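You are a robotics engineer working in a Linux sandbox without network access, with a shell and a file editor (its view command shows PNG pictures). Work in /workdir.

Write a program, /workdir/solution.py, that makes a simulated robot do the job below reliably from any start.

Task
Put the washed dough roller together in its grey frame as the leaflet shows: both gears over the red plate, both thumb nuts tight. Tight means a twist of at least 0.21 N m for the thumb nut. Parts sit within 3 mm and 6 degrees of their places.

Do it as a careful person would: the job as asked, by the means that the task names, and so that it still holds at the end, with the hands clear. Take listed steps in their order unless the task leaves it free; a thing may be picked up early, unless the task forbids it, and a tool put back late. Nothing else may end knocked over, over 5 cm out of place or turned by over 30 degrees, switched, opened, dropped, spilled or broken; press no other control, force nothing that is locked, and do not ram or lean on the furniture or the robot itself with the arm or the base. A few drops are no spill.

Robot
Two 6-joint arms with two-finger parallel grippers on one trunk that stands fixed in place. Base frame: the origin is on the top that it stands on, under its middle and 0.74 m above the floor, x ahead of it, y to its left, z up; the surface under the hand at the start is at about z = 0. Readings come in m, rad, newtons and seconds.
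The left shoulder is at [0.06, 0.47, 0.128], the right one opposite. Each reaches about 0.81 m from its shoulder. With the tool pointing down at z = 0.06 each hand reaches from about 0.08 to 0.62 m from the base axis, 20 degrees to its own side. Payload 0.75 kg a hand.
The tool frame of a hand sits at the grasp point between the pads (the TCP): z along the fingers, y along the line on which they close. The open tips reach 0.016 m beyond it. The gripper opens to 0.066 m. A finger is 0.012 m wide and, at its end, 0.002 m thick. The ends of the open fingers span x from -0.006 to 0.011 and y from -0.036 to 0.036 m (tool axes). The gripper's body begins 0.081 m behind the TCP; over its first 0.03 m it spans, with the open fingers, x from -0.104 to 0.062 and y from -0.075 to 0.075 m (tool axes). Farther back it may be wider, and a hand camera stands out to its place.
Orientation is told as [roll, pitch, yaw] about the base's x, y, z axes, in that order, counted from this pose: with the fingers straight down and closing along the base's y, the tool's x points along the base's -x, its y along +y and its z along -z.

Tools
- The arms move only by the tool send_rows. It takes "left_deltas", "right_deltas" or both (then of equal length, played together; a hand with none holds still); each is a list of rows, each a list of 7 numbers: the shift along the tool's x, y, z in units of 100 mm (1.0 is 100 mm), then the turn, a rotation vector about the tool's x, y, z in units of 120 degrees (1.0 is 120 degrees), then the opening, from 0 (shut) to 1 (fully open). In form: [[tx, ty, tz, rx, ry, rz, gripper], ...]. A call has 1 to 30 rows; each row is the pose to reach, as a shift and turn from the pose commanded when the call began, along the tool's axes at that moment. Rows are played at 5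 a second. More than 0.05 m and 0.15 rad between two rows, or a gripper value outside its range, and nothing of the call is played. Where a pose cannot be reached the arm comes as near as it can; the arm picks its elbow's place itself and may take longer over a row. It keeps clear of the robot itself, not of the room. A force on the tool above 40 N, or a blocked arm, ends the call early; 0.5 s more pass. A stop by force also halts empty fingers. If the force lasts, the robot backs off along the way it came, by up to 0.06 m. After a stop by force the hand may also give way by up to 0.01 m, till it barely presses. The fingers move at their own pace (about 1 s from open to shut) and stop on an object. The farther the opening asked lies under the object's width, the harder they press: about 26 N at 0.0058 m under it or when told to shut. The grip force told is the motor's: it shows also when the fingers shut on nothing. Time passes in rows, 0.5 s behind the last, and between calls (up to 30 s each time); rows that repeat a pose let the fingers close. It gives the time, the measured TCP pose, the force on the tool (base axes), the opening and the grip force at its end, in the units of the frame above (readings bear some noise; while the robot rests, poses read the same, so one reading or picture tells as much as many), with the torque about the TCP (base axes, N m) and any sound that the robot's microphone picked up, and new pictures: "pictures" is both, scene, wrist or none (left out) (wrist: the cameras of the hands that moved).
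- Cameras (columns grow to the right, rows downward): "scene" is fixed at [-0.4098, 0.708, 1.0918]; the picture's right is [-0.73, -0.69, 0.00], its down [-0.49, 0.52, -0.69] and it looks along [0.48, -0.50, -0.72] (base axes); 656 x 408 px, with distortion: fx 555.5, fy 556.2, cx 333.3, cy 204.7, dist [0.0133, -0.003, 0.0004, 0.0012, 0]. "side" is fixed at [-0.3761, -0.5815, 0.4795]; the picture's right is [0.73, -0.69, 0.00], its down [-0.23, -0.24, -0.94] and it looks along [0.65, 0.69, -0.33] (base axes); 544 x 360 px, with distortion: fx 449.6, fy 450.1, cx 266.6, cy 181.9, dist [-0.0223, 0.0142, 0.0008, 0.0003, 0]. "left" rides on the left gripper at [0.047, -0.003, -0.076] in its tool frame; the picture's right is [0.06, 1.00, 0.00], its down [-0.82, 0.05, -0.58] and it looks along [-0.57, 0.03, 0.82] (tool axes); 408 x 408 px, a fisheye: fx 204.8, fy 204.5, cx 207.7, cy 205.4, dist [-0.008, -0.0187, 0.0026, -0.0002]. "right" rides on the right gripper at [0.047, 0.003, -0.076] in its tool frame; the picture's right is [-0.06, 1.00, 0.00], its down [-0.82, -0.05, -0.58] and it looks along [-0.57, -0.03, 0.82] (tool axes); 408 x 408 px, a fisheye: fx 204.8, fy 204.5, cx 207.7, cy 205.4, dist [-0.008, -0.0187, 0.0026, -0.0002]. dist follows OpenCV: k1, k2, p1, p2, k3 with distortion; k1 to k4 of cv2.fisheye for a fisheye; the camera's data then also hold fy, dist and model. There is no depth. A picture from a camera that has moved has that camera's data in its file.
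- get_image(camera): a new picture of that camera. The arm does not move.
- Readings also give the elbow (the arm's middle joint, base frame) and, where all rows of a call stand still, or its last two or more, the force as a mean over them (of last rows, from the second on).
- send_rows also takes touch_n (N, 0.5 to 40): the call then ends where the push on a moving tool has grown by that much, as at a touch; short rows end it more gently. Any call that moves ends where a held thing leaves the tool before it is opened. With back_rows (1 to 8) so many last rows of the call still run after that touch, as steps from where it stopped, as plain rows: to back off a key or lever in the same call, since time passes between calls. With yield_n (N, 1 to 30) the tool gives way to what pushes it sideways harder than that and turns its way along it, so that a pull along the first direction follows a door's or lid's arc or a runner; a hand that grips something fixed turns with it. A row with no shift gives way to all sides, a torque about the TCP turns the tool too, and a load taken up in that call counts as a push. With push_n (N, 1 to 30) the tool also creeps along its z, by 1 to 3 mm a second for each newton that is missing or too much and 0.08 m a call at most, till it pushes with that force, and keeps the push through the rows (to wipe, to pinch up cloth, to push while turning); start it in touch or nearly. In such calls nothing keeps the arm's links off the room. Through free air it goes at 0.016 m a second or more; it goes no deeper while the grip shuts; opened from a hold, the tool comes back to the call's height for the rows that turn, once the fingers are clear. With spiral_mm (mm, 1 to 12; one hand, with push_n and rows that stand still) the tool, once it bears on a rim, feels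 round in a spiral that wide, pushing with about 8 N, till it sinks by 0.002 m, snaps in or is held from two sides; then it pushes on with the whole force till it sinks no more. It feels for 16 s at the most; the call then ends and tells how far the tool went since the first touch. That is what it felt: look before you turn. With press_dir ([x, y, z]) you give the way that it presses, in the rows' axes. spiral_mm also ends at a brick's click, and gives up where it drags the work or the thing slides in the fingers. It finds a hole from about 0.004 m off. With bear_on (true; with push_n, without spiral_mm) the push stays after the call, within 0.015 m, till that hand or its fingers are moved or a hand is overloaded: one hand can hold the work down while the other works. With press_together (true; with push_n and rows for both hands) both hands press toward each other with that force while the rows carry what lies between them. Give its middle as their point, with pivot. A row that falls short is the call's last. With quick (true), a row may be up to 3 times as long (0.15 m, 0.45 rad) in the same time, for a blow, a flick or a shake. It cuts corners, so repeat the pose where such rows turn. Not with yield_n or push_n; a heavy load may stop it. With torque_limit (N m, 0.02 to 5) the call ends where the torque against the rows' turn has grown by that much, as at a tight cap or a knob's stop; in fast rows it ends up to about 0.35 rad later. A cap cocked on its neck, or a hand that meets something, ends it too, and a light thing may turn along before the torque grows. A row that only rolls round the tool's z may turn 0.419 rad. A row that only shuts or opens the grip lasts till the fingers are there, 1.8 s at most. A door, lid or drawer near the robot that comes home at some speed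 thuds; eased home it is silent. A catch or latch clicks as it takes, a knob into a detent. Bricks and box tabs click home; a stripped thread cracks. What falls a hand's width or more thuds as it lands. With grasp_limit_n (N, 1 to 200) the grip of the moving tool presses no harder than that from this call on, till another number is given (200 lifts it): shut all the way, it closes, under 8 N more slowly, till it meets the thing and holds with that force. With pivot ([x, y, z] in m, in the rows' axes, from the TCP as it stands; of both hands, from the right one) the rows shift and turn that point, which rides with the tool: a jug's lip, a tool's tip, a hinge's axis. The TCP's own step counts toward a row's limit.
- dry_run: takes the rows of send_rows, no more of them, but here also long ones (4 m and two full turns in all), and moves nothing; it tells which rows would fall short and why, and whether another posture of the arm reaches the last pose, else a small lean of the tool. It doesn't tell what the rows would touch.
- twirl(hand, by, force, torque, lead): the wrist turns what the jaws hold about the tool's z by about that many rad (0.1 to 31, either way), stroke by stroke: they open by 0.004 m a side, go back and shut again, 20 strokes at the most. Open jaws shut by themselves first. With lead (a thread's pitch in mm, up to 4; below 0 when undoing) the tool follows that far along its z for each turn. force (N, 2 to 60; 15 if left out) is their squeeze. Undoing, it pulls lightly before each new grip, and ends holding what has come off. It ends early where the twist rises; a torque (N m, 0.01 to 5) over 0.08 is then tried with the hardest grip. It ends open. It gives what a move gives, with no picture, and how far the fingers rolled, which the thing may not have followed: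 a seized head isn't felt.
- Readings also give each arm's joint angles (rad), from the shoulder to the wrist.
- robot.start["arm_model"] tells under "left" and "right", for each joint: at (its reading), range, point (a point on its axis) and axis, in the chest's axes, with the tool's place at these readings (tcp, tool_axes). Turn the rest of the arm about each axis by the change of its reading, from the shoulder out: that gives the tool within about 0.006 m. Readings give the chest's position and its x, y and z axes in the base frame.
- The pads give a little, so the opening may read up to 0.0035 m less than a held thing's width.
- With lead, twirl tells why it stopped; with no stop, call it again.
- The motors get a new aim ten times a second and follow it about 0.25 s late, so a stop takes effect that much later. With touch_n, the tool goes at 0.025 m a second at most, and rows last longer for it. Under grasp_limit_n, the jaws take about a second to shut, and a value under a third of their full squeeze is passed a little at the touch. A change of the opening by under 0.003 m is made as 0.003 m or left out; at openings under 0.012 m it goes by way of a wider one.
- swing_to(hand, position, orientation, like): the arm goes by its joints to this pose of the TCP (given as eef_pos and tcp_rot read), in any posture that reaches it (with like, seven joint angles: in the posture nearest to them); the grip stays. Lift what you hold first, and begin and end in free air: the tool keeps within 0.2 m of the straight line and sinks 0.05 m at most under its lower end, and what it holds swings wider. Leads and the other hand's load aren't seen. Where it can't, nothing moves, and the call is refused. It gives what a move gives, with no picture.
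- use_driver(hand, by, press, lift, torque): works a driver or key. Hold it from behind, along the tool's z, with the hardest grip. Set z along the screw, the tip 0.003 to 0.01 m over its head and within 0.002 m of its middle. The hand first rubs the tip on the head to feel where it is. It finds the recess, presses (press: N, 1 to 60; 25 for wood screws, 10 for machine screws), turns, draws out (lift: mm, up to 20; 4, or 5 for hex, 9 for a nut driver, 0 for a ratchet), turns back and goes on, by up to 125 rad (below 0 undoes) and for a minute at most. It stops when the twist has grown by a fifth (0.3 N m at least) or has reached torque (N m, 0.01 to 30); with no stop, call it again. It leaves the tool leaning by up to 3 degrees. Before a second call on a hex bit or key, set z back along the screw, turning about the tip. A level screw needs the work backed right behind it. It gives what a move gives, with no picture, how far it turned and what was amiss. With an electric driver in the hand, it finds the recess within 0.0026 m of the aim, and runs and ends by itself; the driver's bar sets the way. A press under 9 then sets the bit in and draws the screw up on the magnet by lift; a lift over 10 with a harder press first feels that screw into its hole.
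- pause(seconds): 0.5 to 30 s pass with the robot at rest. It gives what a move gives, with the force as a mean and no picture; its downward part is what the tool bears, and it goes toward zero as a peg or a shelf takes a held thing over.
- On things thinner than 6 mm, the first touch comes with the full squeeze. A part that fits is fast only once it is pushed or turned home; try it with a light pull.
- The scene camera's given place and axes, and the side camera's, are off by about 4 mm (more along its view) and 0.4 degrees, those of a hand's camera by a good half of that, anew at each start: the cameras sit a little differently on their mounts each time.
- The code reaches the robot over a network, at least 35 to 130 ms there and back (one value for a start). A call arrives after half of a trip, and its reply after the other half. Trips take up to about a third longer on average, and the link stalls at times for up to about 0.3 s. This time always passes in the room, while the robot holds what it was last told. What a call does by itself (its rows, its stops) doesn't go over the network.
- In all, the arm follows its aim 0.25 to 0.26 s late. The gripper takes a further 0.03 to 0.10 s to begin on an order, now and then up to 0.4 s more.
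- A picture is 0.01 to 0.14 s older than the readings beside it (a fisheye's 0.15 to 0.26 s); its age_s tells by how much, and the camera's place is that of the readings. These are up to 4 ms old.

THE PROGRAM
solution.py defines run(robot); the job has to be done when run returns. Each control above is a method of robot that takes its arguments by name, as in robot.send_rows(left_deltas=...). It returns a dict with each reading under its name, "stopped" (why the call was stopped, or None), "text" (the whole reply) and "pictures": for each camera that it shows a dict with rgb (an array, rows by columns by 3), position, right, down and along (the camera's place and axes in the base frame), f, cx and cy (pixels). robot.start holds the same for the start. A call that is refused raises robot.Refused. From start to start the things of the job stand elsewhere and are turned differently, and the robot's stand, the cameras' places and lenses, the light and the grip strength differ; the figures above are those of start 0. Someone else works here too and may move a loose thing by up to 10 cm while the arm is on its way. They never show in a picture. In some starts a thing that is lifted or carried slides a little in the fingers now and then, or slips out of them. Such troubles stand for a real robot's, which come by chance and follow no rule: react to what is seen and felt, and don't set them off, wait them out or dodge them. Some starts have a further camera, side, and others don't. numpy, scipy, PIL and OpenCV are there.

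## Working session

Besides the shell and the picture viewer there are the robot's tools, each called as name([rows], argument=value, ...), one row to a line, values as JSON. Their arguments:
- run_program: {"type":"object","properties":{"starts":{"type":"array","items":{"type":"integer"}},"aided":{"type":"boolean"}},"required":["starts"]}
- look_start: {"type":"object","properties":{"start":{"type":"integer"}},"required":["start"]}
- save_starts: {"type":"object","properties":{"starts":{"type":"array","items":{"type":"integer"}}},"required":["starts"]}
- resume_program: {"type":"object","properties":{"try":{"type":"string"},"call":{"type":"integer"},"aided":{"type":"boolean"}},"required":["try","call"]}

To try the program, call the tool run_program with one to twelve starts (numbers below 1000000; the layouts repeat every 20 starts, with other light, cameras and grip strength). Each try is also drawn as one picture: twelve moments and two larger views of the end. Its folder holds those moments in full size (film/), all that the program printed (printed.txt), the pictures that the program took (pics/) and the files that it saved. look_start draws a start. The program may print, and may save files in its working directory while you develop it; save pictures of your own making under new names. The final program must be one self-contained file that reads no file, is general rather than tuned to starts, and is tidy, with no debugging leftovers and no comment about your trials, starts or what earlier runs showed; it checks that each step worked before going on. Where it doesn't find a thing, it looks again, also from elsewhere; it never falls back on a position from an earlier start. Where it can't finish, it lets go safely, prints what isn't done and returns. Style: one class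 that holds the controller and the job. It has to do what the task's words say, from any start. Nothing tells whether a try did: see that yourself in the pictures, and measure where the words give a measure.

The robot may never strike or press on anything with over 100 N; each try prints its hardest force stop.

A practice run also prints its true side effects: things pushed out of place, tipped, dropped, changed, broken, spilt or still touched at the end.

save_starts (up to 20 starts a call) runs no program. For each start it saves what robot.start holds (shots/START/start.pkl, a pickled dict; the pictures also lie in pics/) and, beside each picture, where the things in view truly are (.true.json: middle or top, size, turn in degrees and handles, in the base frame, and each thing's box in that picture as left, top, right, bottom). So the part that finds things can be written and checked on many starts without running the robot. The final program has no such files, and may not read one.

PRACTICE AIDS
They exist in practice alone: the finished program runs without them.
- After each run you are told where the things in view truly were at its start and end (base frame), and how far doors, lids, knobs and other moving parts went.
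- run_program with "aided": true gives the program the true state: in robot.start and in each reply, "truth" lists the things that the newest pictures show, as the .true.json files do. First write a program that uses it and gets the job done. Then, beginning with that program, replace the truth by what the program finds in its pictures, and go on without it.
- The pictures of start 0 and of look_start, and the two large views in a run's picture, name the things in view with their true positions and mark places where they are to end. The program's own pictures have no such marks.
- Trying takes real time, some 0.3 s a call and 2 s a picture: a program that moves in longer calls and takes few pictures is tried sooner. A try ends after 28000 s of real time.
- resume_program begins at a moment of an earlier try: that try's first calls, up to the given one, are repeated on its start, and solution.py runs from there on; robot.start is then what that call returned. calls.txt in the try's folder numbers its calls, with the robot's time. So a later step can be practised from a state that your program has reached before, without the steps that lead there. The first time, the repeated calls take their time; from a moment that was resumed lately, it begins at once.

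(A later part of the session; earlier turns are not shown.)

```bash
cd /workdir; cat src/c_vision.py
```

```text
# ---------------------------------------------------------------- pictures

LYING_SLACK = (8 * MM, 8 * MM, 2.5 * MM, 0.6 * DEG, 0.6 * DEG, 10 * DEG)
FLAT_SLACK = [1.5 * MM] * 3 + [0.1 * DEG] * 2 + [3 * DEG]
FREE_SLACK = [1.5 * MM] * 3 + [3 * DEG] * 3


def project(view, points):
    """Pixels of points in the base frame."""
    p = (points - view.pose[:3, 3]) @ view.pose[:3, :3]
    k = view.dist
    if view.fisheye:
        off_axis = np.hypot(p[:, 0], p[:, 1]) + 1e-12
        angle = np.arctan2(off_axis, p[:, 2])
        a2 = np.minimum(angle, 1.5) ** 2
        flat = p[:, :2] * (angle * (1 + a2 * (k[0] + a2 * (k[1] + a2 * (k[2] + a2 * k[3]))))
                           / off_axis)[:, None]
    else:
        a, b = np.clip(p[:, :2] / np.maximum(p[:, 2:], 1e-3), -1.5, 1.5).T
        r2 = a * a + b * b
        gain = 1 + r2 * (k[0] + r2 * (k[1] + r2 * k[4]))
        flat = np.c_[a * gain + 2 * k[2] * a * b + k[3] * (r2 + 2 * a * a),
                     b * gain + 2 * k[3] * a * b + k[2] * (r2 + 2 * b * b)]
    return flat * view.focal + view.centre


def sight_line(view, pixel):
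    """Direction in the base frame in which a pixel looks."""
    undistort = cv2.fisheye.undistortPoints if view.fisheye else cv2.undistortPoints
    flat = ((np.asarray(pixel, float) - view.centre) / view.focal).reshape(1, 1, 2)
    return view.pose[:3, :3] @ unit(np.r_[undistort(flat, np.eye(3), view.dist).ravel(), 1])


def at_height(view, pixel, height):
    line = sight_line(view, pixel)
    return view.pose[:3, 3] + line * (height - view.pose[2, 3]) / min(line[2], -1e-3)


def make_view(picture):
    """A picture with its lens, its place and its colour gradients."""
    rgb = np.asarray(picture['rgb'], np.float32)[..., :3]
    smooth = cv2.GaussianBlur(rgb, (0, 0), 0.5)
    view = Bunch(
        rgb=smooth, fisheye=picture.get('model') == 'fisheye',
        focal=np.array([picture['f'], picture.get('fy', picture['f'])]),
        centre=np.array([picture['cx'], picture['cy']]),
        dist=np.array(picture.get('dist', [0.0] * 5), float),
        pose=from_axes([picture[axis] for axis in ('right', 'down', 'along')], picture['position']),
        dx=cv2.Scharr(smooth, -1, 1, 0) / 32, dy=cv2.Scharr(smooth, -1, 0, 1) / 32,
        light=cv2.GaussianBlur(rgb.mean(2), (0, 0), 3) + 25, edges={}, colours=None, fingers=[])
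    view.usable = np.zeros(rgb.shape[:2], bool)
    view.usable[3:-3, 3:-3] = True
    if view.fisheye:
        rows, columns = np.indices(rgb.shape[:2])
        view.usable &= np.hypot(columns - view.centre[0], rows - view.centre[1]) < 1.035 * view.focal[0]
    return view


def lookup(image, pixels):
    columns = np.clip(np.rint(pixels[..., 0]).astype(int), 0, image.shape[1] - 1)
    rows = np.clip(np.rint(pixels[..., 1]).astype(int), 0, image.shape[0] - 1)
    return image[rows, columns]


def in_sight(view, points, hiders=()):
    """Which points lie in the picture, with neither the fingers nor the (shape, pose) hiders before them."""
    seen = lookup(view.usable, project(view, points))
    for group, grow in ((view.fingers, 0.8 * MM), (hiders, -0.06 * MM)):
        for shape, pose in group:
            back = inverse(pose)
            eye, local = apply(back, view.pose[:3, 3]), apply(back, points)
            near = seen & (norm(np.cross(unit(local - eye), shape.centre - eye)) < shape.radius + MM)
            if near.any():
                seen[near] = ~hides(shape, eye, local[near], grow)
    return seen


def facing(shape, sight):
    """Which of the first edge samples, seen along these lines, are creases on the near side or outlines."""
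    count = sight.shape[-2]
    left, right = ((sight * normals[:count]).sum(-1) > 0 for normals in (shape.left, shape.right))
    return np.where(shape.smooth[:count], left != right, left | right)


def visible_edges(view, shape, pose, hiders=(), most=500):
    """Indices of the edge samples that show in the picture, and the share that nothing else hides."""
    eye = apply(inverse(pose), view.pose[:3, 3])
    sight = unit(eye - shape.points)
    index = np.flatnonzero(facing(shape, sight) & (np.abs((sight * shape.along).sum(1)) < 0.98))[:3 * most]
    index = index[~hides(shape, eye, shape.points[index])]
    seen = in_sight(view, apply(pose, shape.points[index]), hiders)
    return index[seen][:most], seen.sum() / max(1, len(seen))


def edge_pixels(view, points, along):
    """Pixels of edge points and the normals of the edges there."""
    pixels, ahead = np.split(project(view, np.vstack([points, points + 1e-4 * along])), 2)
    tangent = unit(ahead - pixels)
    return pixels, np.c_[-tangent[:, 1], tangent[:, 0]]


def find_edges(view, pixels, normals, spread):
    """Offset of the likeliest picture edge along each normal, and the trust in it (0 to 1)."""
    reach = np.ceil(2.5 * spread + 1)
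    offsets = np.arange(-reach, reach + 0.1, 0.5, dtype=np.float32)
    (u, v), (nu, nv) = (a.astype(np.float32).T[..., None] for a in (pixels, normals))
    dx, dy = (sum(cv2.remap(image, u + nu * offsets - side * nv, v + nv * offsets + side * nu,
                            cv2.INTER_CUBIC) for side in (-0.9, 0.9)) for image in (view.dx, view.dy))
    across = norm(dx * nu[..., None] + dy * nv[..., None])
    lengthwise = norm(dx * nv[..., None] - dy * nu[..., None])
    strength = np.maximum(across - 0.7 * lengthwise, 0) / (0.042 * lookup(view.light, pixels)[:, None])
    before, here, after = strength[:, :-2], strength[:, 1:-1], strength[:, 2:]
    peak = (here > before) & (here >= after)
    place = np.where(peak, offsets[1:-1] + 0.25 * (before - after)
                     / np.minimum(before - 2 * here + after, -1e-9), 0)
    weight = (peak * here ** 2 / (here ** 2 + 1) * (1 + 0.25 * np.log1p(here))
              * np.exp(-0.5 * (place / spread) ** 2))
    best = np.arange(len(pixels)), weight.argmax(1)
    return place[best], weight[best] / (weight.sum(1) + 0.25)


def fit_points(view, edges_at, centre, slack, spreads):
    """The motion that lays edges on the picture's edges.

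    edges_at(motion) gives the points and directions of the unmoved edges to use. The motion is a
    shift and turn in the axes of the pose `centre`, held back by the six standard deviations `slack`.
    """
    step, result = np.zeros(6), Bunch(motion=np.eye(4), quality=0.0, evidence=0.0, information=np.zeros((6, 6)))
    stiffness, axes = np.diag(1 / np.square(slack)), centre[:3, :3]
    for count, spread in enumerate(spreads):
        if count % 3 == 0:
            points, along = edges_at(result.motion)
            if len(points) < 15:
                result.quality = 0.0
                break
        moved = apply(result.motion, points)
        pixels, normals = edge_pixels(view, moved, along @ result.motion[:3, :3].T)
        offset, trust = find_edges(view, pixels, normals, spread)
        nudged = project(view, (moved + 1e-5 * axes.T[:, None]).reshape(-1, 3)).reshape(3, -1, 2)
        slope = ((nudged - pixels) * normals).sum(2).T / 1e-5
        slope = np.c_[slope, np.cross((moved - centre[:3, 3]) @ axes - step[:3], slope)]
        weighted = slope.T * trust * min(0.5, 150 / len(points)) / spread ** 2
        result.information = weighted @ slope
        step += np.linalg.solve(result.information + stiffness, weighted @ offset - stiffness @ step)
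        result.motion, result.quality = about(centre, rigid(step[:3], step[3:])), trust.mean()
        result.evidence = (trust - 0.53).sum()
    return result


def fit(view, shape, pose, slack, hiders=(), centre=None, spreads=(2.5, 2, 1.5, 1.2, 1, 0.8, 0.8)):
    """The pose near the given one in which the shape best matches the picture."""
    shown = []

    def edges_at(motion):
        index, share = visible_edges(view, shape, motion @ pose, hiders)
        shown.append(share)
        return apply(pose, shape.points[index]), shape.along[index] @ pose[:3, :3].T

    if centre is None:
        centre = rigid(apply(pose, shape.centre))
    result = fit_points(view, edges_at, centre, slack, spreads)
    result.pose, result.shown, result.centre = result.motion @ pose, shown[-1], centre
    return result


def edge_map(view, blur):
    """How much of an edge of each of eight directions lies at or near each pixel."""
    if blur not in view.edges:
        xx, xy, yy = ((a * b).mean(2) / view.light ** 2
                      for a, b in ((view.dx, view.dx), (view.dx, view.dy), (view.dy, view.dy)))
        layers = []
        for angle in np.arange(8) * np.pi / 8:
            c, s = float(np.cos(angle)), float(np.sin(angle))
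            across = np.abs(c * c * xx + 2 * c * s * xy + s * s * yy)
            strength = np.maximum(np.sqrt(across) - 1.2 * np.sqrt(np.abs(xx + yy - across)), 0)
            strength = cv2.dilate(strength / (strength + 0.04) * view.usable, np.ones((3, 3)))
            layers.append(cv2.GaussianBlur(strength, (0, 0), blur))
        layers = np.stack(layers, 2)
        view.edges[blur] = layers - 0.6 * layers.mean(2, keepdims=True)
    return view.edges[blur]


def edge_layer(normals):
    return np.rint(np.arctan2(normals[:, 1], normals[:, 0]) * 8 / np.pi).astype(int) % 8


def rank(view, shape, poses, hiders=(), reach=0, blur=1.2, alike=False):
    """(score, pose, pixel of the shape's middle) for each pose, best first.

    Each outline may slide by `reach` pixels. With `alike`, all poses show the same edges.
    """
    layers = edge_map(view, blur)
    steps = np.linspace(-reach, reach, min(2 * reach + 1, 13))
    slides = np.stack(np.meshgrid(steps, steps), 2).reshape(-1, 1, 2)
    if alike:
        index = visible_edges(view, shape, poses[len(poses) // 2], hiders, 160)[0]
    ranking = []
    for pose in poses:
        if not alike:
            index = visible_edges(view, shape, pose, hiders, 120)[0]
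        if len(index) < 15:
            continue
        pixels, normals = edge_pixels(view, apply(pose, shape.points[index]),
                                      shape.along[index] @ pose[:3, :3].T)
        spots = np.clip(np.rint(pixels + slides).astype(int), 0, np.array(layers.shape[1::-1]) - 1)
        scores = layers[spots[..., 1], spots[..., 0], edge_layer(normals)].sum(1) / (len(index) + 10)
        middle = project(view, apply(pose, shape.centre)[None])[0] + slides[scores.argmax(), 0]
        ranking.append((scores.max(), pose, middle))
    return sorted(ranking, key=lambda entry: -entry[0])


def slid(view, shape, pose, pixel):
    """The pose, shifted level so that the shape's middle shows at the pixel."""
    middle = apply(pose, shape.centre)
    return rigid(at_height(view, pixel, middle[2]) - middle) @ pose


def grounded(view, shape, found):
    """The pose of a fit, moved along its sight line to the height and slant at which it was guessed to rest."""
    level = turn(Z, twist(found.motion)[5]) @ inverse(found.motion) @ found.pose
    return slid(view, shape, level, project(view, apply(found.pose, shape.centre)[None])[0])


def silhouette(view, things):
    """Mask of the pixels that the (shape, pose) things cover."""
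    mask = np.zeros(view.usable.shape, np.uint8)
    for shape, pose in things:
        pixels = np.rint(project(view, apply(pose, shape.corners)) * 8).astype(np.int32)
        for piece in np.split(pixels, np.cumsum([len(hull.points) for hull in shape.hulls[:-1]])):
            cv2.fillConvexPoly(mask, cv2.convexHull(piece), 1, shift=3)
    return mask > 0


def widened(mask, pixels):
    return cv2.dilate(mask.astype(np.uint8), np.ones((2 * pixels + 1,) * 2)) > 0


def colour_masks(view):
    """Pixels of each of the parts' colours, judged against the pale table."""
    if view.colours is None:
        sample = view.rgb[::4, ::4][view.usable[::4, ::4]]
        white = np.median(sample[sample.sum(1) >= np.median(sample.sum(1))], 0)
        r, g, b = np.moveaxis((cv2.GaussianBlur(view.rgb, (0, 0), 0.6) + 4) / (white + 4), 2, 0)
        masks = {'red': (r > 1.7 * g) & (r > 1.6 * b) & (r > 0.25),
                 'green': (g > 1.3 * r) & (g > 1.12 * b) & (g > 0.12),
                 'blue': (b > 1.45 * r) & (b > 1.2 * g) & (b > 0.15),
                 'brass': (g - b > 0.3 * r) & (r > 0.97 * g) & (g - b > 1.5 * (r - g)) & (r > 0.2)}
        masks['black'] = (r + g + b < 1.62) & (r < 1.3 * b + 0.02) & ~np.any(list(masks.values()), 0)
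        view.free = view.usable & ~widened(silhouette(view, view.fingers), 2)
        view.colours = {name: mask & view.free for name, mask in masks.items()}
    return view.colours


def blobs(mask):
    """(area, middle pixel) of the patches in a mask, largest first."""
    mask = cv2.morphologyEx(mask.astype(np.uint8), cv2.MORPH_CLOSE, np.ones((3, 3)))
    mask = cv2.morphologyEx(mask, cv2.MORPH_OPEN, np.ones((3, 3)))
    _, _, stats, middles = cv2.connectedComponentsWithStats(mask)
    return sorted(((area, middle) for area, middle in zip(stats[1:, 4], middles[1:]) if area >= 20),
                  key=lambda blob: -blob[0])


def match(view, kind, pose, slack, hiders, centre=None, **options):
    """The fit of a part, scored by its edges and by how well its colours fill their outlines."""
    result = fit(view, kind.shape, pose, slack, hiders, centre, **options)
    colours = colour_masks(view)
    eye, middle = view.pose[:3, 3], apply(result.pose, kind.patch.centre)
    nearer = [(shape, place) for shape, place in hiders
              if hides(shape, apply(inverse(place), eye), apply(inverse(place), middle)[None])[0]]
    free = view.free & ~silhouette(view, nearer)
    outline = silhouette(view, [(kind.patch, result.pose)]) & free
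    rim = widened(outline, 5) & ~widened(silhouette(view, [(kind.shape, result.pose), *hiders]), 1)
    result.filled, spilt = ((colours[kind.colour] & zone).sum() / (outline.sum() + 1) for zone in (outline, rim))
    result.area = outline.sum()
    result.score = result.quality * min(1.0, result.filled + kind.gloss) / (1 + 2 * spilt)
    return result


def wheel_agrees(view, kind, pose):
    """Whether a roller at this pose shows a handwheel exactly if its kind has one."""
    wheel = silhouette(view, [(HANDWHEEL, pose)]) & view.free & ~silhouette(view, [(kind.patch, pose)])
    return wheel.sum() > 30 and (colour_masks(view)['black'][wheel].mean() > 0.45) == kind.handwheel


def refind(view, kind, pose, hiders):
    """The match of a part that should lie within a centimetre or so of a pose."""
    reach = int(np.clip(1.5 / norm(pose[:3, 3] - view.pose[:3, 3]), 3, 12))
    centre = rigid(apply(pose, kind.shape.centre))
    poses = [about(centre, turn(Z, yaw * DEG)) @ pose for yaw in (0, -4, 4, -9, 9)]
    ranking = rank(view, kind.shape, poses, hiders, reach)[:3] + rank(view, kind.shape, poses, hiders, 2 * reach, 2)[:2]
    guesses = [slid(view, kind.shape, guess, middle) for _, guess, middle in ranking] or [pose]
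    return max((match(view, kind, guess, LYING_SLACK, hiders) for guess in guesses), key=lambda found: found.score)


def refind_either_way(view, kind, pose, hiders):
    """The match of a part that may also lie the other way up."""
    found, flipped = refind(view, kind, pose, hiders), refind(view, kind, pose @ kind.flip, hiders)
    return flipped if flipped.evidence > found.evidence + 2 and flipped.score > GOOD_MATCH else found


def identify(view, kind, area, pixel, hiders, rests):
    """The best match of a kind of part with a patch of its colour, or None."""
    matches = []
    for rest in rests:
        if 0.25 < area / (silhouette(view, [(kind.patch, slid(view, kind.patch, rest, pixel))]).sum() + 1) < 3:
            poses = [slid(view, kind.patch, pose, pixel) for pose in headings(kind, rest, kind.yaw_step)]
            matches += [match(view, kind, slid(view, kind.shape, pose, middle), LYING_SLACK, hiders) for _, pose, middle
                        in rank(view, kind.shape, poses, hiders, 2 + int(0.25 * area ** 0.5))[:3]]
    matches = [found for found in matches if kind.handwheel is None or wheel_agrees(view, kind, found.pose)]
    return max(matches, key=lambda found: found.score, default=None)


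def coloured_spots(views, colour, things, same_colour):
    """Middles of the lumps of space between the things that the views agree to show in a colour, largest first."""
    grid = np.moveaxis(np.mgrid[-0.15:0.75:0.007, -0.8:0.8:0.007, 0.005:0.17:0.007], 0, -1)
    points, tells, shows = grid.reshape(-1, 3), [], []
    for view in views:
        mask, pixels = colour_masks(view)[colour], project(view, points)
        free = view.free & ~widened(silhouette(view, same_colour), 3)
        sight = view.pose[:3, 3] - points
        tells.append(lookup(free, pixels) & (norm(sight) < np.minimum(0.45, 2 * sight[:, 2])))
        shows.append(lookup(mask, pixels) & tells[-1])
    index = np.flatnonzero(np.sum(shows, 0) >= 2)
    for shape, pose in things:
        index = index[distance(shape, apply(inverse(pose), points[index])) > 2 * MM]
    seen = np.array([in_sight(view, points[index], things) for view in views])
    looks, hits = ((seen & np.array(votes)[:, index]).sum(0) for votes in (tells, shows))
    weights = np.zeros(grid.shape[:3])
    weights.flat[index] = np.maximum(hits - 2 * (looks - hits) - 1, 0)
    labels, count = ndimage.label(weights)
    lumps = [(weights[labels == k].sum(), np.average(grid[labels == k], 0, weights[labels == k]))
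             for k in range(1, count + 1)]
    log('  lumps', [(int(w), m / MM) for w, m in sorted(lumps, key=lambda lump: -lump[0])[:5]])  #D
    return [middle for weight, middle in sorted(lumps, key=lambda lump: -lump[0]) if weight > 8]


def has_room(kind, pose, things):
    """Whether a part can lie at a pose among things, of which the rest and the leaflet are modelled generously."""
    skin = apply(pose, kind.skin)
    return all(clearance(skin, [(shape, place)]) > (-16 if shape is LEAFLET_STAND else -3.5) * MM
               for shape, place in things if shape is not REST) and skin[:, 2].min() > -8 * MM


def blank_covered(view, spot, reach, hiders):
    """Takes the pixels out of a view in which the surroundings of a spot are hidden."""
    steps = np.arange(-reach, reach, 1.5 * MM)
    points = spot + np.stack(np.meshgrid(steps, steps, [0]), -1).reshape(-1, 3)
    points = points[lookup(view.usable, project(view, points))]
    columns, rows = np.rint(project(view, points[~in_sight(view, points, hiders)])).astype(int).T
    covered = np.zeros_like(view.usable)
    covered[rows, columns] = True
    colour_masks(view)
    view.free = view.free & ~widened(covered, 1)


def agreement(view, kind, turns, places, blur):
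    """For many poses at once: how well a part's edges and colour lie on those of the picture."""
    count = 160 if kind.handwheel is None else 400
    points, along, back = kind.shape.points[:count], kind.shape.along[:count], turns.transpose(0, 2, 1)
    shown = facing(kind.shape, (view.pose[:3, 3] - places) @ turns - points)
    pixels, normals = edge_pixels(view, (points @ back + places)[shown], (along @ back)[shown])
    strengths = lookup(edge_map(view, blur), pixels)[np.arange(len(pixels)), edge_layer(normals)]
    edges = np.zeros(shown.shape)
    edges[shown] = np.where(lookup(view.free, pixels), strengths, 0.1)
    inner = (kind.patch.centre + 0.85 * (kind.spots - kind.patch.centre)) @ back + places
    pixels = project(view, inner.reshape(-1, 3)).reshape(len(turns), -1, 2)
    filled = np.where(lookup(view.free, pixels), lookup(colour_masks(view)[kind.colour], pixels), 0.8)
    return edges.sum(1) / (shown.sum(1) + 10) + 0.3 * filled.mean(1)


def any_poses(views, kind, spot, flat):
    """Likely poses of a part that lies flat, or in any way, with its colour at a spot, by climbing from many."""
    def placed():
        return (middles - turns @ kind.patch.centre)[:, None]

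    random, brood = np.random.default_rng(0), 40 if flat else 1
    turns = Rotation.random(4000, random).as_matrix()
    if flat:
        turns = np.repeat([pose[:3, :3] for rest in kind.rests for pose in headings(kind, rest, 10)], brood, 0)
    middles = random.normal(spot, kind.patch.radius * (0.25 if kind.colour == 'black' else 0.17), (len(turns), 3))
    for size in np.geomspace(1, 0.12, 16):
        scores = sum(agreement(view, kind, turns, placed(), 4 if size > 0.5 and not flat else 2) for view in views)
        best = scores.reshape(-1, brood).argmax(1) + np.arange(0, len(scores), brood)
        best, brood = best[np.argsort(-scores[best])[:int(260 * size)]], 10
        turns, middles = np.repeat(turns[best], brood, 0), np.repeat(middles[best], brood, 0)
        steps = random.normal(0, size, (len(turns), 6)) * (np.arange(len(turns)) % brood > 0)[:, None]
        middles = middles + steps[:, :3] * 3.5 * MM
        turns = Rotation.from_rotvec(steps[:, 3:] * (Z if flat else 5) * MM / kind.shape.radius).as_matrix() @ turns
    return [from_axes(axes.T, place[0]) for axes, place in zip(turns[::brood], placed()[::brood])]


def locate(views, kind, spot, hiders):
    """Score and pose of a part that lies in any way with its colour at a spot. Lying flat is the likelier way."""
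    found = [(0.0, None)]
    for view in views:
        blank_covered(view, spot, 1.6 * kind.patch.radius, [thing for thing in hiders if thing[0] is FRAME])
    for flat, slack in ((True, FLAT_SLACK), (False, FREE_SLACK)):
        for pose in any_poses(views, kind, spot, flat):
            scores = []
            for view in views * 2:
                result = match(view, kind, pose, slack, hiders)
                pose = result.pose
                scores.append((result.score, result.shown * min(1, result.area / 50) + 0.05))
            scores, shares = np.transpose(scores[len(views):])
            if has_room(kind, pose, hiders):
                found.append((np.average(scores, weights=shares) + 0.03 * flat, pose))
    return max(found, key=lambda entry: entry[0])
```

```bash
cd /workdir; cat src/b_models.py; cat dev/ed.py; cat dev/sum.py; cat dev/lib.py
```

```text
# ---------------------------------------------------------------- the things
# In the frame's axes x runs along the rollers toward the red plate.

def frame_pieces():
    pieces = [box(-85, 115, -75, 75, 0, 8), box(79, 112.5, -50, 50, 8, 12.5),
              box(115, 138, -12.4, 12.4, 0, 3), box(-108, -85, -12.4, 12.4, 0, 3)]
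    post = np.vstack([box(57, 73, 15.5, 36, 8, 124), box(59, 71, 17.5, 36, 124, 128)])
    key = np.vstack([box(-20, 20, 43, 63, 45.6, 53.6), box(-18, 18, 45, 61, 53.6, 58.3)])
    for side in (1, -1):
        pieces += [post * [side, 1, 1], post * [side, -1, 1],
                   box(57, 73, -15.5, 15.5, 8, 30) * [side, 1, 1],
                   cylinder(3.8, 128, 156, 65 * side, 27 * side),
                   box(-25.7, 25.7, 37.2, 68.7, 8, 45.6) * [1, side, 1], key * [1, side, 1]]
    return pieces


def block_pieces(height, groove_above, groove_below):
    angles = np.linspace(0, np.pi / 2, 5)
    arc = 6.5 * np.c_[np.sin(angles), np.cos(angles)]
    half = [box(-11.5, 11.5, 6.5, 15, 0, height), box(8.5, 11.5, 15, 19, 0, height),
            box(-11.5, -8.5, 15, 19, 0, height)]
    half += [np.array([(x, y, z) for x in (-11.5, 11.5) for y, depth in arc[k:k + 2]
                       for z in (depth * groove_below, height - depth * groove_above)]) for k in range(4)]
    return half + [piece * [1, -1, 1] for piece in half]


def roller_pieces(handwheel, ribs=True):
    pieces = [disc(6, -82, 101 if handwheel else 94), disc(9.3, -53, 53), disc(21, 83.5, 93.3),
              disc(14 if ribs else 20.1, -48.6, 48.6)]
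    if ribs:
        pieces += [disc(20.1, 15.33 * k - 1.15, 15.33 * k + 1.15) for k in range(-2, 3)]
        pieces += [disc(20.1, 44.7, 48.6), disc(20.1, -48.6, -44.7)]
    return pieces + [disc(27.5, 101, 111)] * handwheel


def chute_pieces():
    return [box(-46, 46, -28, 28, 15, 18), box(42.5, 46, -28, 28, 18, 34),
            box(-46, -42.5, -28, 28, 18, 34), box(-24.5, 24.5, -14.3, 14.3, 0, 15)]


def bridge_pieces():
    return [box(53, 77, -38, 38, 0, 12), box(-77, -53, -38, 38, 0, 12), box(-53, 53, -14, 14, 0, 12)]


def leaflet_model():
    """The leaning board with its printed grid; y runs away from the reader."""
    def on_board(points):
        return apply(turn(X, 62 * DEG), np.array(points, float))

    lines = [[(-202, up, 0.1), (202, up, 0.1)] for up in (8, 95, 183, 270)]
    lines += [[(across, 95, 0.1), (across, 270, 0.1)] for across in (-101, 0, 101)]
    return edge_model([on_board(box(-210, 210, 0, 300, -1, 0))], map(on_board, lines), step=5)


FRAME = edge_model(frame_pieces(), step=2)
FRAME_WALLS = solid(frame_pieces()[4:])
RED_PLATE = np.array([96, 0, 12.5]) * MM
LEAFLET = leaflet_model()
LEAFLET_STAND = solid([np.vstack([box(-210, 210, -10, 185, 0, 0), box(-210, 210, 135, 145, 267, 267)])])
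WALL = solid([box(-900, 900, 195, 400, 0, 900)])
HANDWHEEL = solid([disc(27.5, 101, 111)])
REST = solid([box(-75, 75, -80, 80, 0, 12), box(55, 75, -80, 80, 0, 39), box(-75, -55, -80, 80, 0, 39)])
# The space over the frame that a part which has fallen on it may take up.
SHROUD = solid([box(-100, 115, -85, 85, 0, 185)])
ROBOT_FEET = solid([cylinder(50, 0, 700), cylinder(105, 0, 30, 60, 470), cylinder(105, 0, 30, 60, -470),
                    cylinder(70, 0, 190, 60, 470), cylinder(70, 0, 190, 60, -470)])


# ---------------------------------------------------------------- the hand, in the tool's axes

FULL_OPENING = 0.066
PINCH = np.array([2.5, 0, 15.4]) * MM
PAD_SPOTS = PINCH - np.array([(2, 0, 3.2), (-2, 0, 3.2), (0, 0, 1)]) * MM
FINGER_PIECES = [np.vstack([box(-1.6, 8, 0, 3, 15, 15.4), box(-13, 14.5, 3.3, 22, -20, -20),
                            box(-25, 21, 5.5, 27, -45, -45)]),
                 box(-29, 29.5, 6.5, 29, -62, -41), box(-21, 20, 7.5, 28, -74, -60)]
FINGERS = {side: solid([piece * [1, side, 1] for piece in FINGER_PIECES]) for side in (1, -1)}
FINGER_POINTS = surface_points(FINGERS[1], 4.5 * MM)
RAIL = solid([box(-22, 19, -75, 75, -100, -73)])
PALM_POINTS = np.vstack([
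    surface_points(RAIL, 6 * MM),
    surface_points(solid([box(-33, 28, -30, 30, -130, -84), box(-102, -48, -21, 21, -150, -90),
                          box(38, 55, -9, 9, -95, -72)]), 7 * MM),
    surface_points(solid([box(-35, 35, -35, 35, -235, -130)]), 20 * MM)])


def hand_points(opening):
    finger = FINGER_POINTS + Y * opening / 2
    return np.vstack([finger, finger * [1, -1, 1], PALM_POINTS])


def finger_lines(opening):
    """Points and directions of the finger edges that the hand camera sees against the room."""
    corners = np.array([(7.96, 0, 15.4), (-0.9, -0.15, 14.9), (-23.1, 6.1, -45.6),
                        (7.95, 3.56, 15.6), (14.2, 22.2, -19.9)]) * MM + Y * opening / 2
    points, along = [], []
    for a, b, count in ((0, 1, 8), (1, 2, 30), (3, 4, 25)):
        for side in (1, -1):
            start, end = corners[[a, b]] * [1, side, 1]
            points += list(start + np.linspace(0.1, 0.92, count)[:, None] * (end - start))
            along += [unit(end - start)] * count
    return np.array(points), np.array(along)


# ---------------------------------------------------------------- the parts and the steps

TILTS = range(-40, 41, 10)
ALL_ROUND = range(-180, 180, 10)
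ON_SIDE, ON_END, OVERTURNED = turn(X, np.pi / 2), turn(Y, np.pi / 2), turn(X, np.pi)


def pinches(point, yaws, width, tilts, beyond=0.0, pinch=PINCH, cost=0.0, seats=True):
    """Grasps with the fingertips at or beyond a point of a part, leaning about the closing line."""
    grasps = []
    for yaw, tilt in itertools.product(yaws, tilts):
        corner = 0 if beyond else 4.5 * abs(np.sin(tilt * DEG))
        tool = (rigid((point + Z * corner) * MM, Z * yaw * DEG) @ TOOL_DOWN @ turn(Y, tilt * DEG)
                @ rigid(Z * beyond * MM - pinch))
        grasps.append(Bunch(tool=tool, width=width * MM, cost=cost, seats=seats))
    return grasps


def bite(kind, tool, opening):
    """Where along their line open pads would meet a part, and how poorly; None if they wouldn't hold it.

    The tool pose is given in the part's axes.
    """
    step = 0.5 * MM
    across = np.arange(-opening / 2, opening / 2, step)
    lines = apply(tool, PAD_SPOTS[:, None] + across[:, None] * Y)
    ends, squareness = [], 1.0
    for gaps in distance(kind.body, lines.reshape(-1, 3)).reshape(len(lines), -1):
        inside = np.flatnonzero(gaps < 0)
        if len(inside) < 3 or inside[0] < 2 or inside[-1] > len(gaps) - 3:
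            return None
        first, last = inside[[0, -1]]
        ends.append(across[[first, last]])
        squareness = min(squareness, min(gaps[first - 2] - gaps[first - 1], gaps[last + 2] - gaps[last + 1]) / step)
    widths = np.ptp(ends, axis=1) + step
    flaw = 20 * (1 - squareness) + 2 * np.ptp(widths) / MM
    return Bunch(width=widths.mean(), middle=np.mean(ends), flaw=flaw) if flaw < 8 and squareness > 0.75 else None


def make_kind(name, colour, pieces, grasps, seats, entry, lines=(), lies=(), **more):
    """A kind of part.

    `entry` is the height over its seat at which it first has to fit. `alike` are the motions that
    leave it as it is, `rests` the ways it lies on the table, upright first, and `laid` the way in
    which it is laid out. `patch` is the piece of it that shows its colour.
    """
    kind = Bunch(name=name, colour=colour, shape=edge_model(pieces, lines), grasps=grasps,
                 seats=[rigid(np.multiply(seat, MM)) for seat in seats], entry=entry * MM, hover=(entry + 22) * MM,
                 alike=[np.eye(4), turn(Z, np.pi)], yaw_step=10, upright=np.eye(4), laid=np.eye(4), drops=[0.0],
                 mass=0.03, gloss=0.3, pitch=None, handwheel=None, lean_cost=0.0)
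    kind.body = kind.patch = kind.shape
    vars(kind).update(more)
    kind.flip = about(rigid(kind.shape.centre), OVERTURNED)
    kind.skin = surface_points(kind.body, 7 * MM)
    kind.spots = np.random.default_rng(0).permutation(surface_points(kind.patch, 4 * MM))[:60]
    kind.rests = [raised(pose, -apply(pose, kind.shape.corners)[:, 2].min()) for pose in (kind.upright, *lies)]
    return kind


def block_kind(name, colour, height, grooves, seat, tips, **more):
    middle = (0, 0, height / 2)
    grasps = pinches((0, 0, tips), [90], 23, TILTS) + pinches(middle, [90], 23, ALL_ROUND, 2, cost=5)
    for tilt in ALL_ROUND:
        # A finger has to lie across a flange: along the channel between the flanges it would wedge.
        for x in [0] if 40 <= abs(tilt) <= 140 else [10, -10]:
            grasps += pinches((x, 0, height / 2), [0], 38, [tilt], 2, cost=12, seats=False)
    alike, lies = [np.eye(4), turn(Z, np.pi)], [ON_END, ON_SIDE]
    if grooves[0] == grooves[1]:
        alike += [raised(OVERTURNED @ pose, height * MM) for pose in alike]
    else:
        lies.append(OVERTURNED)
    return make_kind(name, colour, block_pieces(height, *grooves), grasps, [(65, 0, seat), (-65, 0, seat)],
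                     128 - seat, lies=lies, alike=alike, **more)


def roller_kind(name, handwheel, seat, balance, slope):
    grasps = pinches((balance, 0, 0), [0, 180], 40, range(-30, 31, 10), 8)
    for shift in (0, -12, 12):
        grasps += pinches((balance + shift, 0, 0), [0, 180], 40, TILTS, 5, cost=16 + abs(shift), seats=False)
    return make_kind(
        name, 'brass', roller_pieces(handwheel), grasps,
        [(0.6, 0, seat)], 6, hover=(152 - seat) * MM, handwheel=handwheel, mass=0.25, gloss=0.8,
        alike=[turn(X, lean * DEG) for lean in (0, -3, 3, -8, 8, -16, 16, -25, 25)], lean_cost=0.4, yaw_step=6,
        upright=turn(Y, -slope * DEG), laid=rigid(Z * 36 * MM),
        body=solid(roller_pieces(handwheel, ribs=False)), patch=solid([disc(21, 83.5, 93.3)]))


def chute_kind():
    grasps = [grasp for y in (0, -10, 10)
              for grasp in pinches((44.25, y, 22), [90, -90], 3.5, TILTS, cost=(y / 8) ** 2)]
    grasps += pinches((0, 0, 16.5), [0], 56, ALL_ROUND, 6, cost=8, seats=False)
    return make_kind('dough chute', 'green', chute_pieces(), grasps, [(0, 53, 45.6), (0, -53, 45.6)], 12.7,
                     lies=[ON_SIDE, OVERTURNED])


def bridge_kind():
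    grasps = pinches((0, 0, 4), [0], 28, TILTS) + pinches((0, 0, 6), [0], 28, ALL_ROUND, 2, cost=8, seats=False)
    return make_kind('bridge bar', 'black', bridge_pieces(), grasps, [(0, 0, 128)], 28, lies=[ON_SIDE, OVERTURNED],
                     lines=[ring(4.5, z, 65 * side, 27 * side) for side in (1, -1) for z in (-0.05, 12.05)])


def nut_kind():
    grasps = [grasp for tilt in (0, 2, -2, 4, -4, 6, -6)
              for grasp in pinches((0, 0, 4.5 + abs(tilt) / 2), [0], 28, [tilt], pinch=PINCH * Z, cost=abs(tilt))]
    for tilt in ALL_ROUND:
        level, beyond = (10.5, 4) if abs(tilt) < 60 else (10.5, 7) if abs(tilt) < 120 else (8.5, 2)
        grasps += pinches((0, 0, level), [0], 28, [tilt], beyond, seats=False)
    return make_kind('thumb nut', 'brass', [cylinder(15, 5.5, 16), cylinder(9, 0, 5.5)], grasps,
                     [(65, 27, 140), (-65, -27, 140)], 16, lines=[ring(4.2, 16.05), ring(4.2, -0.05)],
                     lies=[ON_END, OVERTURNED], alike=[turn(Z, yaw * DEG) for yaw in range(0, 360, 30)],
                     pitch=1.25 * MM)


CHUTE = chute_kind()
STEPS = [block_kind('lower bearing block', 'brass', 18, (1, 0), 30, 6, drops=np.arange(0, 0.041, 0.004)),
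         roller_kind('handwheel roller', True, 47.5, 15.3, 2.8),
         block_kind('middle bearing block', 'blue', 41, (1, 1), 48, 26),
         roller_kind('plain roller', False, 88.5, 7.7, 0.4),
         block_kind('upper bearing block', 'black', 38, (0, 1), 89, 25),
         CHUTE, bridge_kind(), nut_kind()]


def headings(kind, rest, step):
    """The poses of a part that rests in some way, turned about the vertical as far as they differ."""
    def repeats(yaw):
        return any(angle_of(inverse(rest @ alike) @ turn(Z, yaw * DEG) @ rest) < DEG for alike in kind.alike)

    span = step if repeats(30) else 180 if repeats(180) else 360
    return [turn(Z, yaw * DEG) @ rest for yaw in range(0, span, step)]
def sub(fn,a,b,n=1):
    fn='/workdir/src/'+fn
    s=open(fn).read(); assert s.count(a)>=1,(fn,a); open(fn,'w').write(s.replace(a,b,n))
def cut(fn,a,b):
    s=open('/workdir/src/'+fn).read(); i=s.index(a); return s[i:s.index(b,i+1)]
def swap(fn,a,b,new): sub(fn,cut(fn,a,b),new)
"""short summary of the logs of a run: only the unusual lines"""
import sys,glob,re
import numpy as np
for f in sorted(glob.glob(f'/workdir/runs/{sys.argv[1]}*/log.txt')):
    out=[];last='';started=False
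    for l in open(f):
        l=l.rstrip(); b=l[8:].strip(); keep=False
        nums=[float(x) for x in re.findall(r'-?\d+\.\d*(?:e-?\d+)?',b)]
        if b.startswith('PLAN'): started=True; last=' '.join(b.split()[1:3]); keep='room' in b
        elif re.match(r'SLIP|STOP|NO PLAN|>|Traceback|\w+Error|GIVE|!',b): keep=True
        elif b.startswith('screwed'): keep=nums[0]<.29 or abs(nums[2])>2
        elif b.startswith('check'): keep=nums[2]<.4 or max(map(abs,nums[4:7]))>2.5
        elif b.startswith('unlist'): keep=started
        elif b.startswith('close look'): keep=max(map(abs,nums[1:3]))>7
        elif b.startswith('held'): keep=nums[0]<.6 or max(map(abs,nums[3:6]))>3.5 or max(map(abs,nums[6:9]))>4
        elif b.startswith('entered'): keep=-nums[2]>nums[6]-5 and 'roller' not in last or -nums[2]>4 and 'roller' in last
        elif b.startswith('seated') and 'lower' not in last and 'nut' not in last: keep=abs(nums[2])>(3.5 if 'roller' in last else 2)
        elif b.startswith('frame 0'): keep=0<nums[0]<.55
        if keep and not (out and out[-1][10:50]==l[10:50]) and 'joint 6 at' not in l: out.append(re.sub(r'(\d\.\d\d)\d+',r'\1',l)[:150]+('' if b.startswith('PLAN') else f' <{last}>'))
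    print(f.split('/')[-2]); print('\n'.join(out[:int(sys.argv[2]) if len(sys.argv)>2 else 14]))
"""dev access to the final-style sources"""
import sys,glob,os,pickle,json,time
_src=''.join(open(f).read() for f in sorted(glob.glob('/workdir/src/[a-z]_*.py')))
_src+=open('/workdir/dev/devtail.py').read()
open('/tmp/all_src.py','w').write(_src)
exec(compile(_src,'/tmp/all_src.py','exec'))
np.set_printoptions(suppress=True,precision=2,linewidth=170)
def shot(n): return pickle.load(open(f'/workdir/shots/{n}/start.pkl','rb'))
def truth(n): return json.load(open(f'/workdir/shots/{n}/all.json'))
def overlay(view,things=(),scale=2,gamma=.7,hiders=(),pts=(),label=None,box_=None):
    im=(255*(np.clip(view.rgb,0,255)/255)**gamma).astype(np.uint8)
    im=cv2.resize(im,None,fx=scale,fy=scale,interpolation=cv2.INTER_CUBIC)
    cols=[(255,0,0),(0,255,255),(255,0,255),(0,255,0),(255,255,0),(0,0,255)]
    P=[apply(p,s.points[visible_edges(view,s,p,[h for h in hiders if h[1] is not p],700)[0]]) for s,p in things]+list(pts)
    for i,X_ in enumerate(P):
        if len(X_):
            for u in (project(view,X_)+.5)*scale-.5:
                if abs(u).max()<9999: cv2.circle(im,(int(u[0]*8),int(u[1]*8)),min(7,max(1,int(scale*2.5))),cols[i%6],-1,cv2.LINE_AA,3)
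    if box_ is not None:
        x0,y0,x1,y1=[int(v*scale) for v in box_]; im=np.ascontiguousarray(im[y0:y1,x0:x1])
    if label is not None: cv2.putText(im,str(label),(4,16),0,.55,(0,0,0),3); cv2.putText(im,str(label),(4,16),0,.55,(255,255,0),1)
    return im
def sheet(ims,fn='/workdir/v/a.png',cols=3,scale=1):
    h=max(i.shape[0] for i in ims); w=max(i.shape[1] for i in ims)
    o=[np.pad(i,((0,h-i.shape[0]),(0,w-i.shape[1]),(0,0))) for i in ims]
    while len(o)%cols: o.append(o[0]*0)
    im=np.vstack([np.hstack(o[i:i+cols]) for i in range(0,len(o),cols)])
    if scale!=1: im=cv2.resize(im,None,fx=scale,fy=scale,interpolation=cv2.INTER_AREA)
    cv2.imwrite(fn,im[:,:,::-1])

def rundir(r):
    return sorted(glob.glob(f'/workdir/runs/{int(r):03d}_*' if str(r).isdigit() else f'/workdir/runs/{r}'))[0]
def load(r):
    d=pickle.load(open(rundir(r)+'/dev.pkl','rb')); d['pics']=[None]+[next(iter(x['pictures'].values())) for n,k,x in d['log'] if n=='get_image']; return d
def snapview(d,s):
    p=dict(d['pics'][s['pic']]); p['rgb']=cv2.imdecode(p['rgb'],1); v=make_view(p); v.pose=s['pose']
    v.fingers=list(zip([FINGERS[1],FINGERS[-1],RAIL],s['fingers'])); return v
def dec(L): return [(eval(n),p) for n,p in L]

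def unpack_reply(r):
    return dict(r,pictures={c:dict(p,rgb=cv2.imdecode(p['rgb'],1)) for c,p in r['pictures'].items()})
class Tape:
    """gives recorded pictures"""
    def __init__(s,d): s.start=unpack_reply(d['log'][0][2]); s.next=None
    def get_image(s,camera): return unpack_reply(s.next)
def replay_view(job,d,pic):
    """the view number pic as look() would give it"""
    n=0
    for name,k,r in d['log']:
        if name=='get_image':
            n+=1
            if n==pic:
                arm=[a for a in job.arms if a.name==k['camera']][0]; job.robot=Tape(d); job.robot.next=r
                return arm,job.look(arm)
        elif 'left_eef_pos' in r: job.take_reading(r)
```

```bash
cd /workdir; cat src/d_arms.py; sed -n 1,249p src/a_geometry.py | grep -n "^def \|^[A-Z_, ]* =" ; ls runs | tail -30; cat dev/t53.py
```

```text
# ---------------------------------------------------------------- the arms

JOINTS = [0, 1, 3, 4, 5, 6]
JOINT_LOW = np.array([-2.8, -1.6, 0.0, -2.4, 0.35, -2.95])
JOINT_HIGH = np.array([2.8, 1.15, 2.7, 2.4, 2.12, 2.95])
LEAST_BEND = 0.36
# About how far the hand moves when a joint turns by one radian.
JOINT_SWEEP = np.array([0.5, 0.5, 0.3, 0.2, 0.2, 0.1])
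# What the readings may be off by: joint zeros; sag of shoulder, elbow and wrist; the camera's mount.
ERROR_SPREAD = np.array([18, 10, 8, 40, 30, 50, 10, 10, 30, 0.4, 0.4, 0.7, 3, 3, 3]) * 1e-3
# How far a joint's aim leads the joint: a constant, by its load, by its way, and by both.
LAG = np.array([[0, 0, 3, 0], [6, -44, 16, 0], [0, -17, 10, 0], [0, 0, 4, 0], [0, 0, 4.5, 0], [0, 0, 5, 0]]) * 1e-3
LAG_SPREAD = np.array([[1, 0, 1.5, 0], [5, 12, 4, 6], [4, 12, 3, 6], [1, 30, 2, 0], [1, 30, 2, 0], [1, 0, 2, 0]]) * 1e-3
AIM_SCATTER = np.array([2, 2.5, 3, 3, 3.5, 3]) * 1e-3


def read_tool(reading, name):
    tool = rigid(reading[name + '_eef_pos'])
    tool[:3, :3] = Rotation.from_euler('xyz', reading[name + '_tcp_rot']).as_matrix()
    return tool @ TOOL_DOWN


def make_arm(start, name):
    model = start['arm_model'][name]
    outward = 1 if name == 'left' else -1
    points = np.vstack([np.array(model['point'])[[1, 3, 5]], model['tcp']]) + start['chest position']
    links = np.diff(points, axis=0)
    heading = turn(Z, -outward * model['at'][0])[:3, 0]
    return Bunch(name=name, outward=outward, shoulder=points[0], lengths=norm(links),
                 crank=np.arctan2(links[0] @ heading, links[0, 2]) - model['at'][1],
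                 errors=np.zeros(15), lag=LAG.copy(), lag_doubt=np.array([np.diag(s ** 2) for s in LAG_SPREAD]),
                 aim=None, aim_known=False, grip=1.0, part=None, grasp=None, held=None, parked=False,
                 idle_torques=[])


def true_joints(arm, q, errors):
    sag = np.zeros(6)
    sag[[1, 2, 4]] = errors[6:9]
    return q + errors[:6] + sag * gravity_load(arm, q)


def true_tool(arm, q):
    return forward(arm, true_joints(arm, q, arm.errors))


def true_camera(arm, q, errors):
    return forward(arm, true_joints(arm, q, errors)) @ arm.mount @ rigid(errors[9:12], errors[12:])


def joints_for(arm, tool, roll_near=0.0):
    """The joint readings at which the tool truly has this pose."""
    q = solve_joints(arm, tool, roll_near)
    return 2 * q - true_joints(arm, q, arm.errors)


def within_range(arm, joints, known):
    """The joints kept to the arm's range, which takes in joints that it is known to reach."""
    low = JOINT_LOW + np.eye(6)[2] * (arm.crank + LEAST_BEND)
    return np.clip(joints, np.minimum(low, known), np.maximum(JOINT_HIGH, known))


def strain(arm, tool):
    """How awkward a tool pose is for the arm; infinite beyond its range."""
    if norm(wrist_offset(arm, tool)) > arm.lengths[:2].sum():
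        return np.inf
    q = solve_joints(arm, tool) - arm.errors[:6]
    room, bend = np.minimum(q - JOINT_LOW, JOINT_HIGH - q).min(), q[2] - arm.crank
    if room < 0 or bend < LEAST_BEND:
        return np.inf
    return (max(0, 0.8 - bend) / 0.15) ** 2 + (max(0, 0.25 - room) / 0.1) ** 2


def crowding(tool, opening, things):
    """How tight a spot the hand is in; infinite where it would touch something."""
    points = apply(tool, hand_points(opening))
    gap = min(clearance(points, things, 12 * MM), points[-len(PALM_POINTS):, 2].min() - 8 * MM)
    return np.inf if gap < MM or points[:, 2].min() < MM else (4 - gap / (3 * MM)) ** 2


def lag_terms(arm, q, way):
    load = gravity_load(arm, q, arm.part.kind.mass if arm.part else 0.0)
    return np.c_[np.ones(6), load, way, way * np.abs(load)]


def learn_lag(arm, way):
    """One Kalman step for each joint that was driven in free air."""
    terms = lag_terms(arm, arm.q, way)
    for joint in np.flatnonzero(way):
        doubt, term = arm.lag_doubt[joint], terms[joint]
        doubt[0, 0] += (0.2 * AIM_SCATTER[joint]) ** 2
        gain = doubt @ term / (term @ doubt @ term + AIM_SCATTER[joint] ** 2)
        miss = arm.aim[joint] - arm.q[joint] - arm.lag[joint] @ term
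        arm.lag[joint] += gain * np.clip(miss, -0.012, 0.012)
        doubt -= np.outer(gain, term @ doubt)


def best_nudge(slopes, miss):
    """The joint step that mends a miss best, given that every joint that moves adds its own scatter."""
    best, least = np.zeros(6), miss @ miss
    scatter = (slopes ** 2).sum(0) * AIM_SCATTER ** 2
    for chosen in map(np.array, itertools.product((False, True), repeat=6)):
        columns = slopes * chosen
        step = np.linalg.solve(columns.T @ columns + 400 * np.eye(6), columns.T @ miss)
        cost = np.sum((miss - columns @ step) ** 2) + 0.4 * scatter[chosen].sum() + 0.02 * chosen.sum()
        if cost < least:
            best, least = step, cost
    return best


def hand_pose(position, yaw=0.0, pitch=0.0):
    """A tool pose whose camera faces along the yaw, with the fingers pitched that way."""
    return rigid(position, Z * yaw) @ turn(Y, -pitch) @ TOOL_DOWN
20:MM, DEG = 1e-3, np.pi / 180
21:X, Y, Z = np.eye(3)
22:TOOL_DOWN = np.diag([-1.0, 1.0, -1.0, 1.0])
27:def rigid(position=(0, 0, 0), rotvec=(0, 0, 0)):
34:def turn(axis, angle):
38:def from_axes(axes, position):
45:def inverse(pose):
52:def apply(pose, points):
56:def twist(pose):
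61:def about(centre, motion):
66:def raised(pose, height):
70:def between(start, end, share):
76:def norm(vectors):
80:def unit(vectors):
84:def angle_of(pose):
91:def chain(arm, q):
106:def forward(arm, q):
110:def jacobian(arm, q, point):
115:def wrist_offset(arm, tool):
119:def solve_joints(arm, tool, roll_near=0.0):
134:def gravity_load(arm, q, payload=0.0):
148:def box(x0, x1, y0, y1, z0, z1):
152:def ring(radius, z, x=0.0, y=0.0):
157:def cylinder(radius, z0, z1, x=0.0, y=0.0):
161:def disc(radius, x0, x1):
166:def solid(pieces):
178:def distance(shape, points):
184:def clearance(points, things, far=0.03):
198:def hides(shape, eye, points, grow=-0.06 * MM):
209:def edge_model(pieces, lines=(), step=1.0):
240:def surface_points(shape, spacing):
024_start14
024_start2
024_start6
024_start7
025_start11
025_start12
025_start14
025_start2
025_start6
025_start7
026_start124
026_start125
026_start126
026_start127
026_start128
026_start129
026_start130
026_start131
026_start132
026_start133
026_start134
026_start135
027_start10
027_start13
027_start16
027_start17
027_start3
027_start4
027_start5
027_start9
from lib import *
ims=[]
for run,P,lo,hi in (('027_start10',[.183,.184,.017],199,236),('027_start16',[.193,-.466,.011],73,120)):
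    d=load(run); P=np.array(P); L=[]
    for s in d['snaps']:
        if s['tag']=='notice' and lo<=s['pic']<=hi:
            v=snapview(d,s); dist=norm(v.pose[:3,3]-P)
            if in_sight(v,P[None])[0]: L.append((dist,s,v))
    L.sort(key=lambda e:e[0]); last=0; n=0
    for dist,s,v in L:
        if dist-last<.002 or n>=4: continue
        last=dist; n+=1
        u=project(v,P[None])[0]; bx=(max(0,u[0]-40),max(0,u[1]-40),max(0,u[0]-40)+80,max(0,u[1]-40)+80)
        ims.append(overlay(v,[],2,label=f"p{s['pic']} {dist:.2f}",box_=bx))
        m=colour_masks(v); v.rgb=np.dstack([m['brass'],m['black'],m['black']])*255.; ims.append(overlay(v,[],2,box_=bx))
sheet(ims,cols=8)
```

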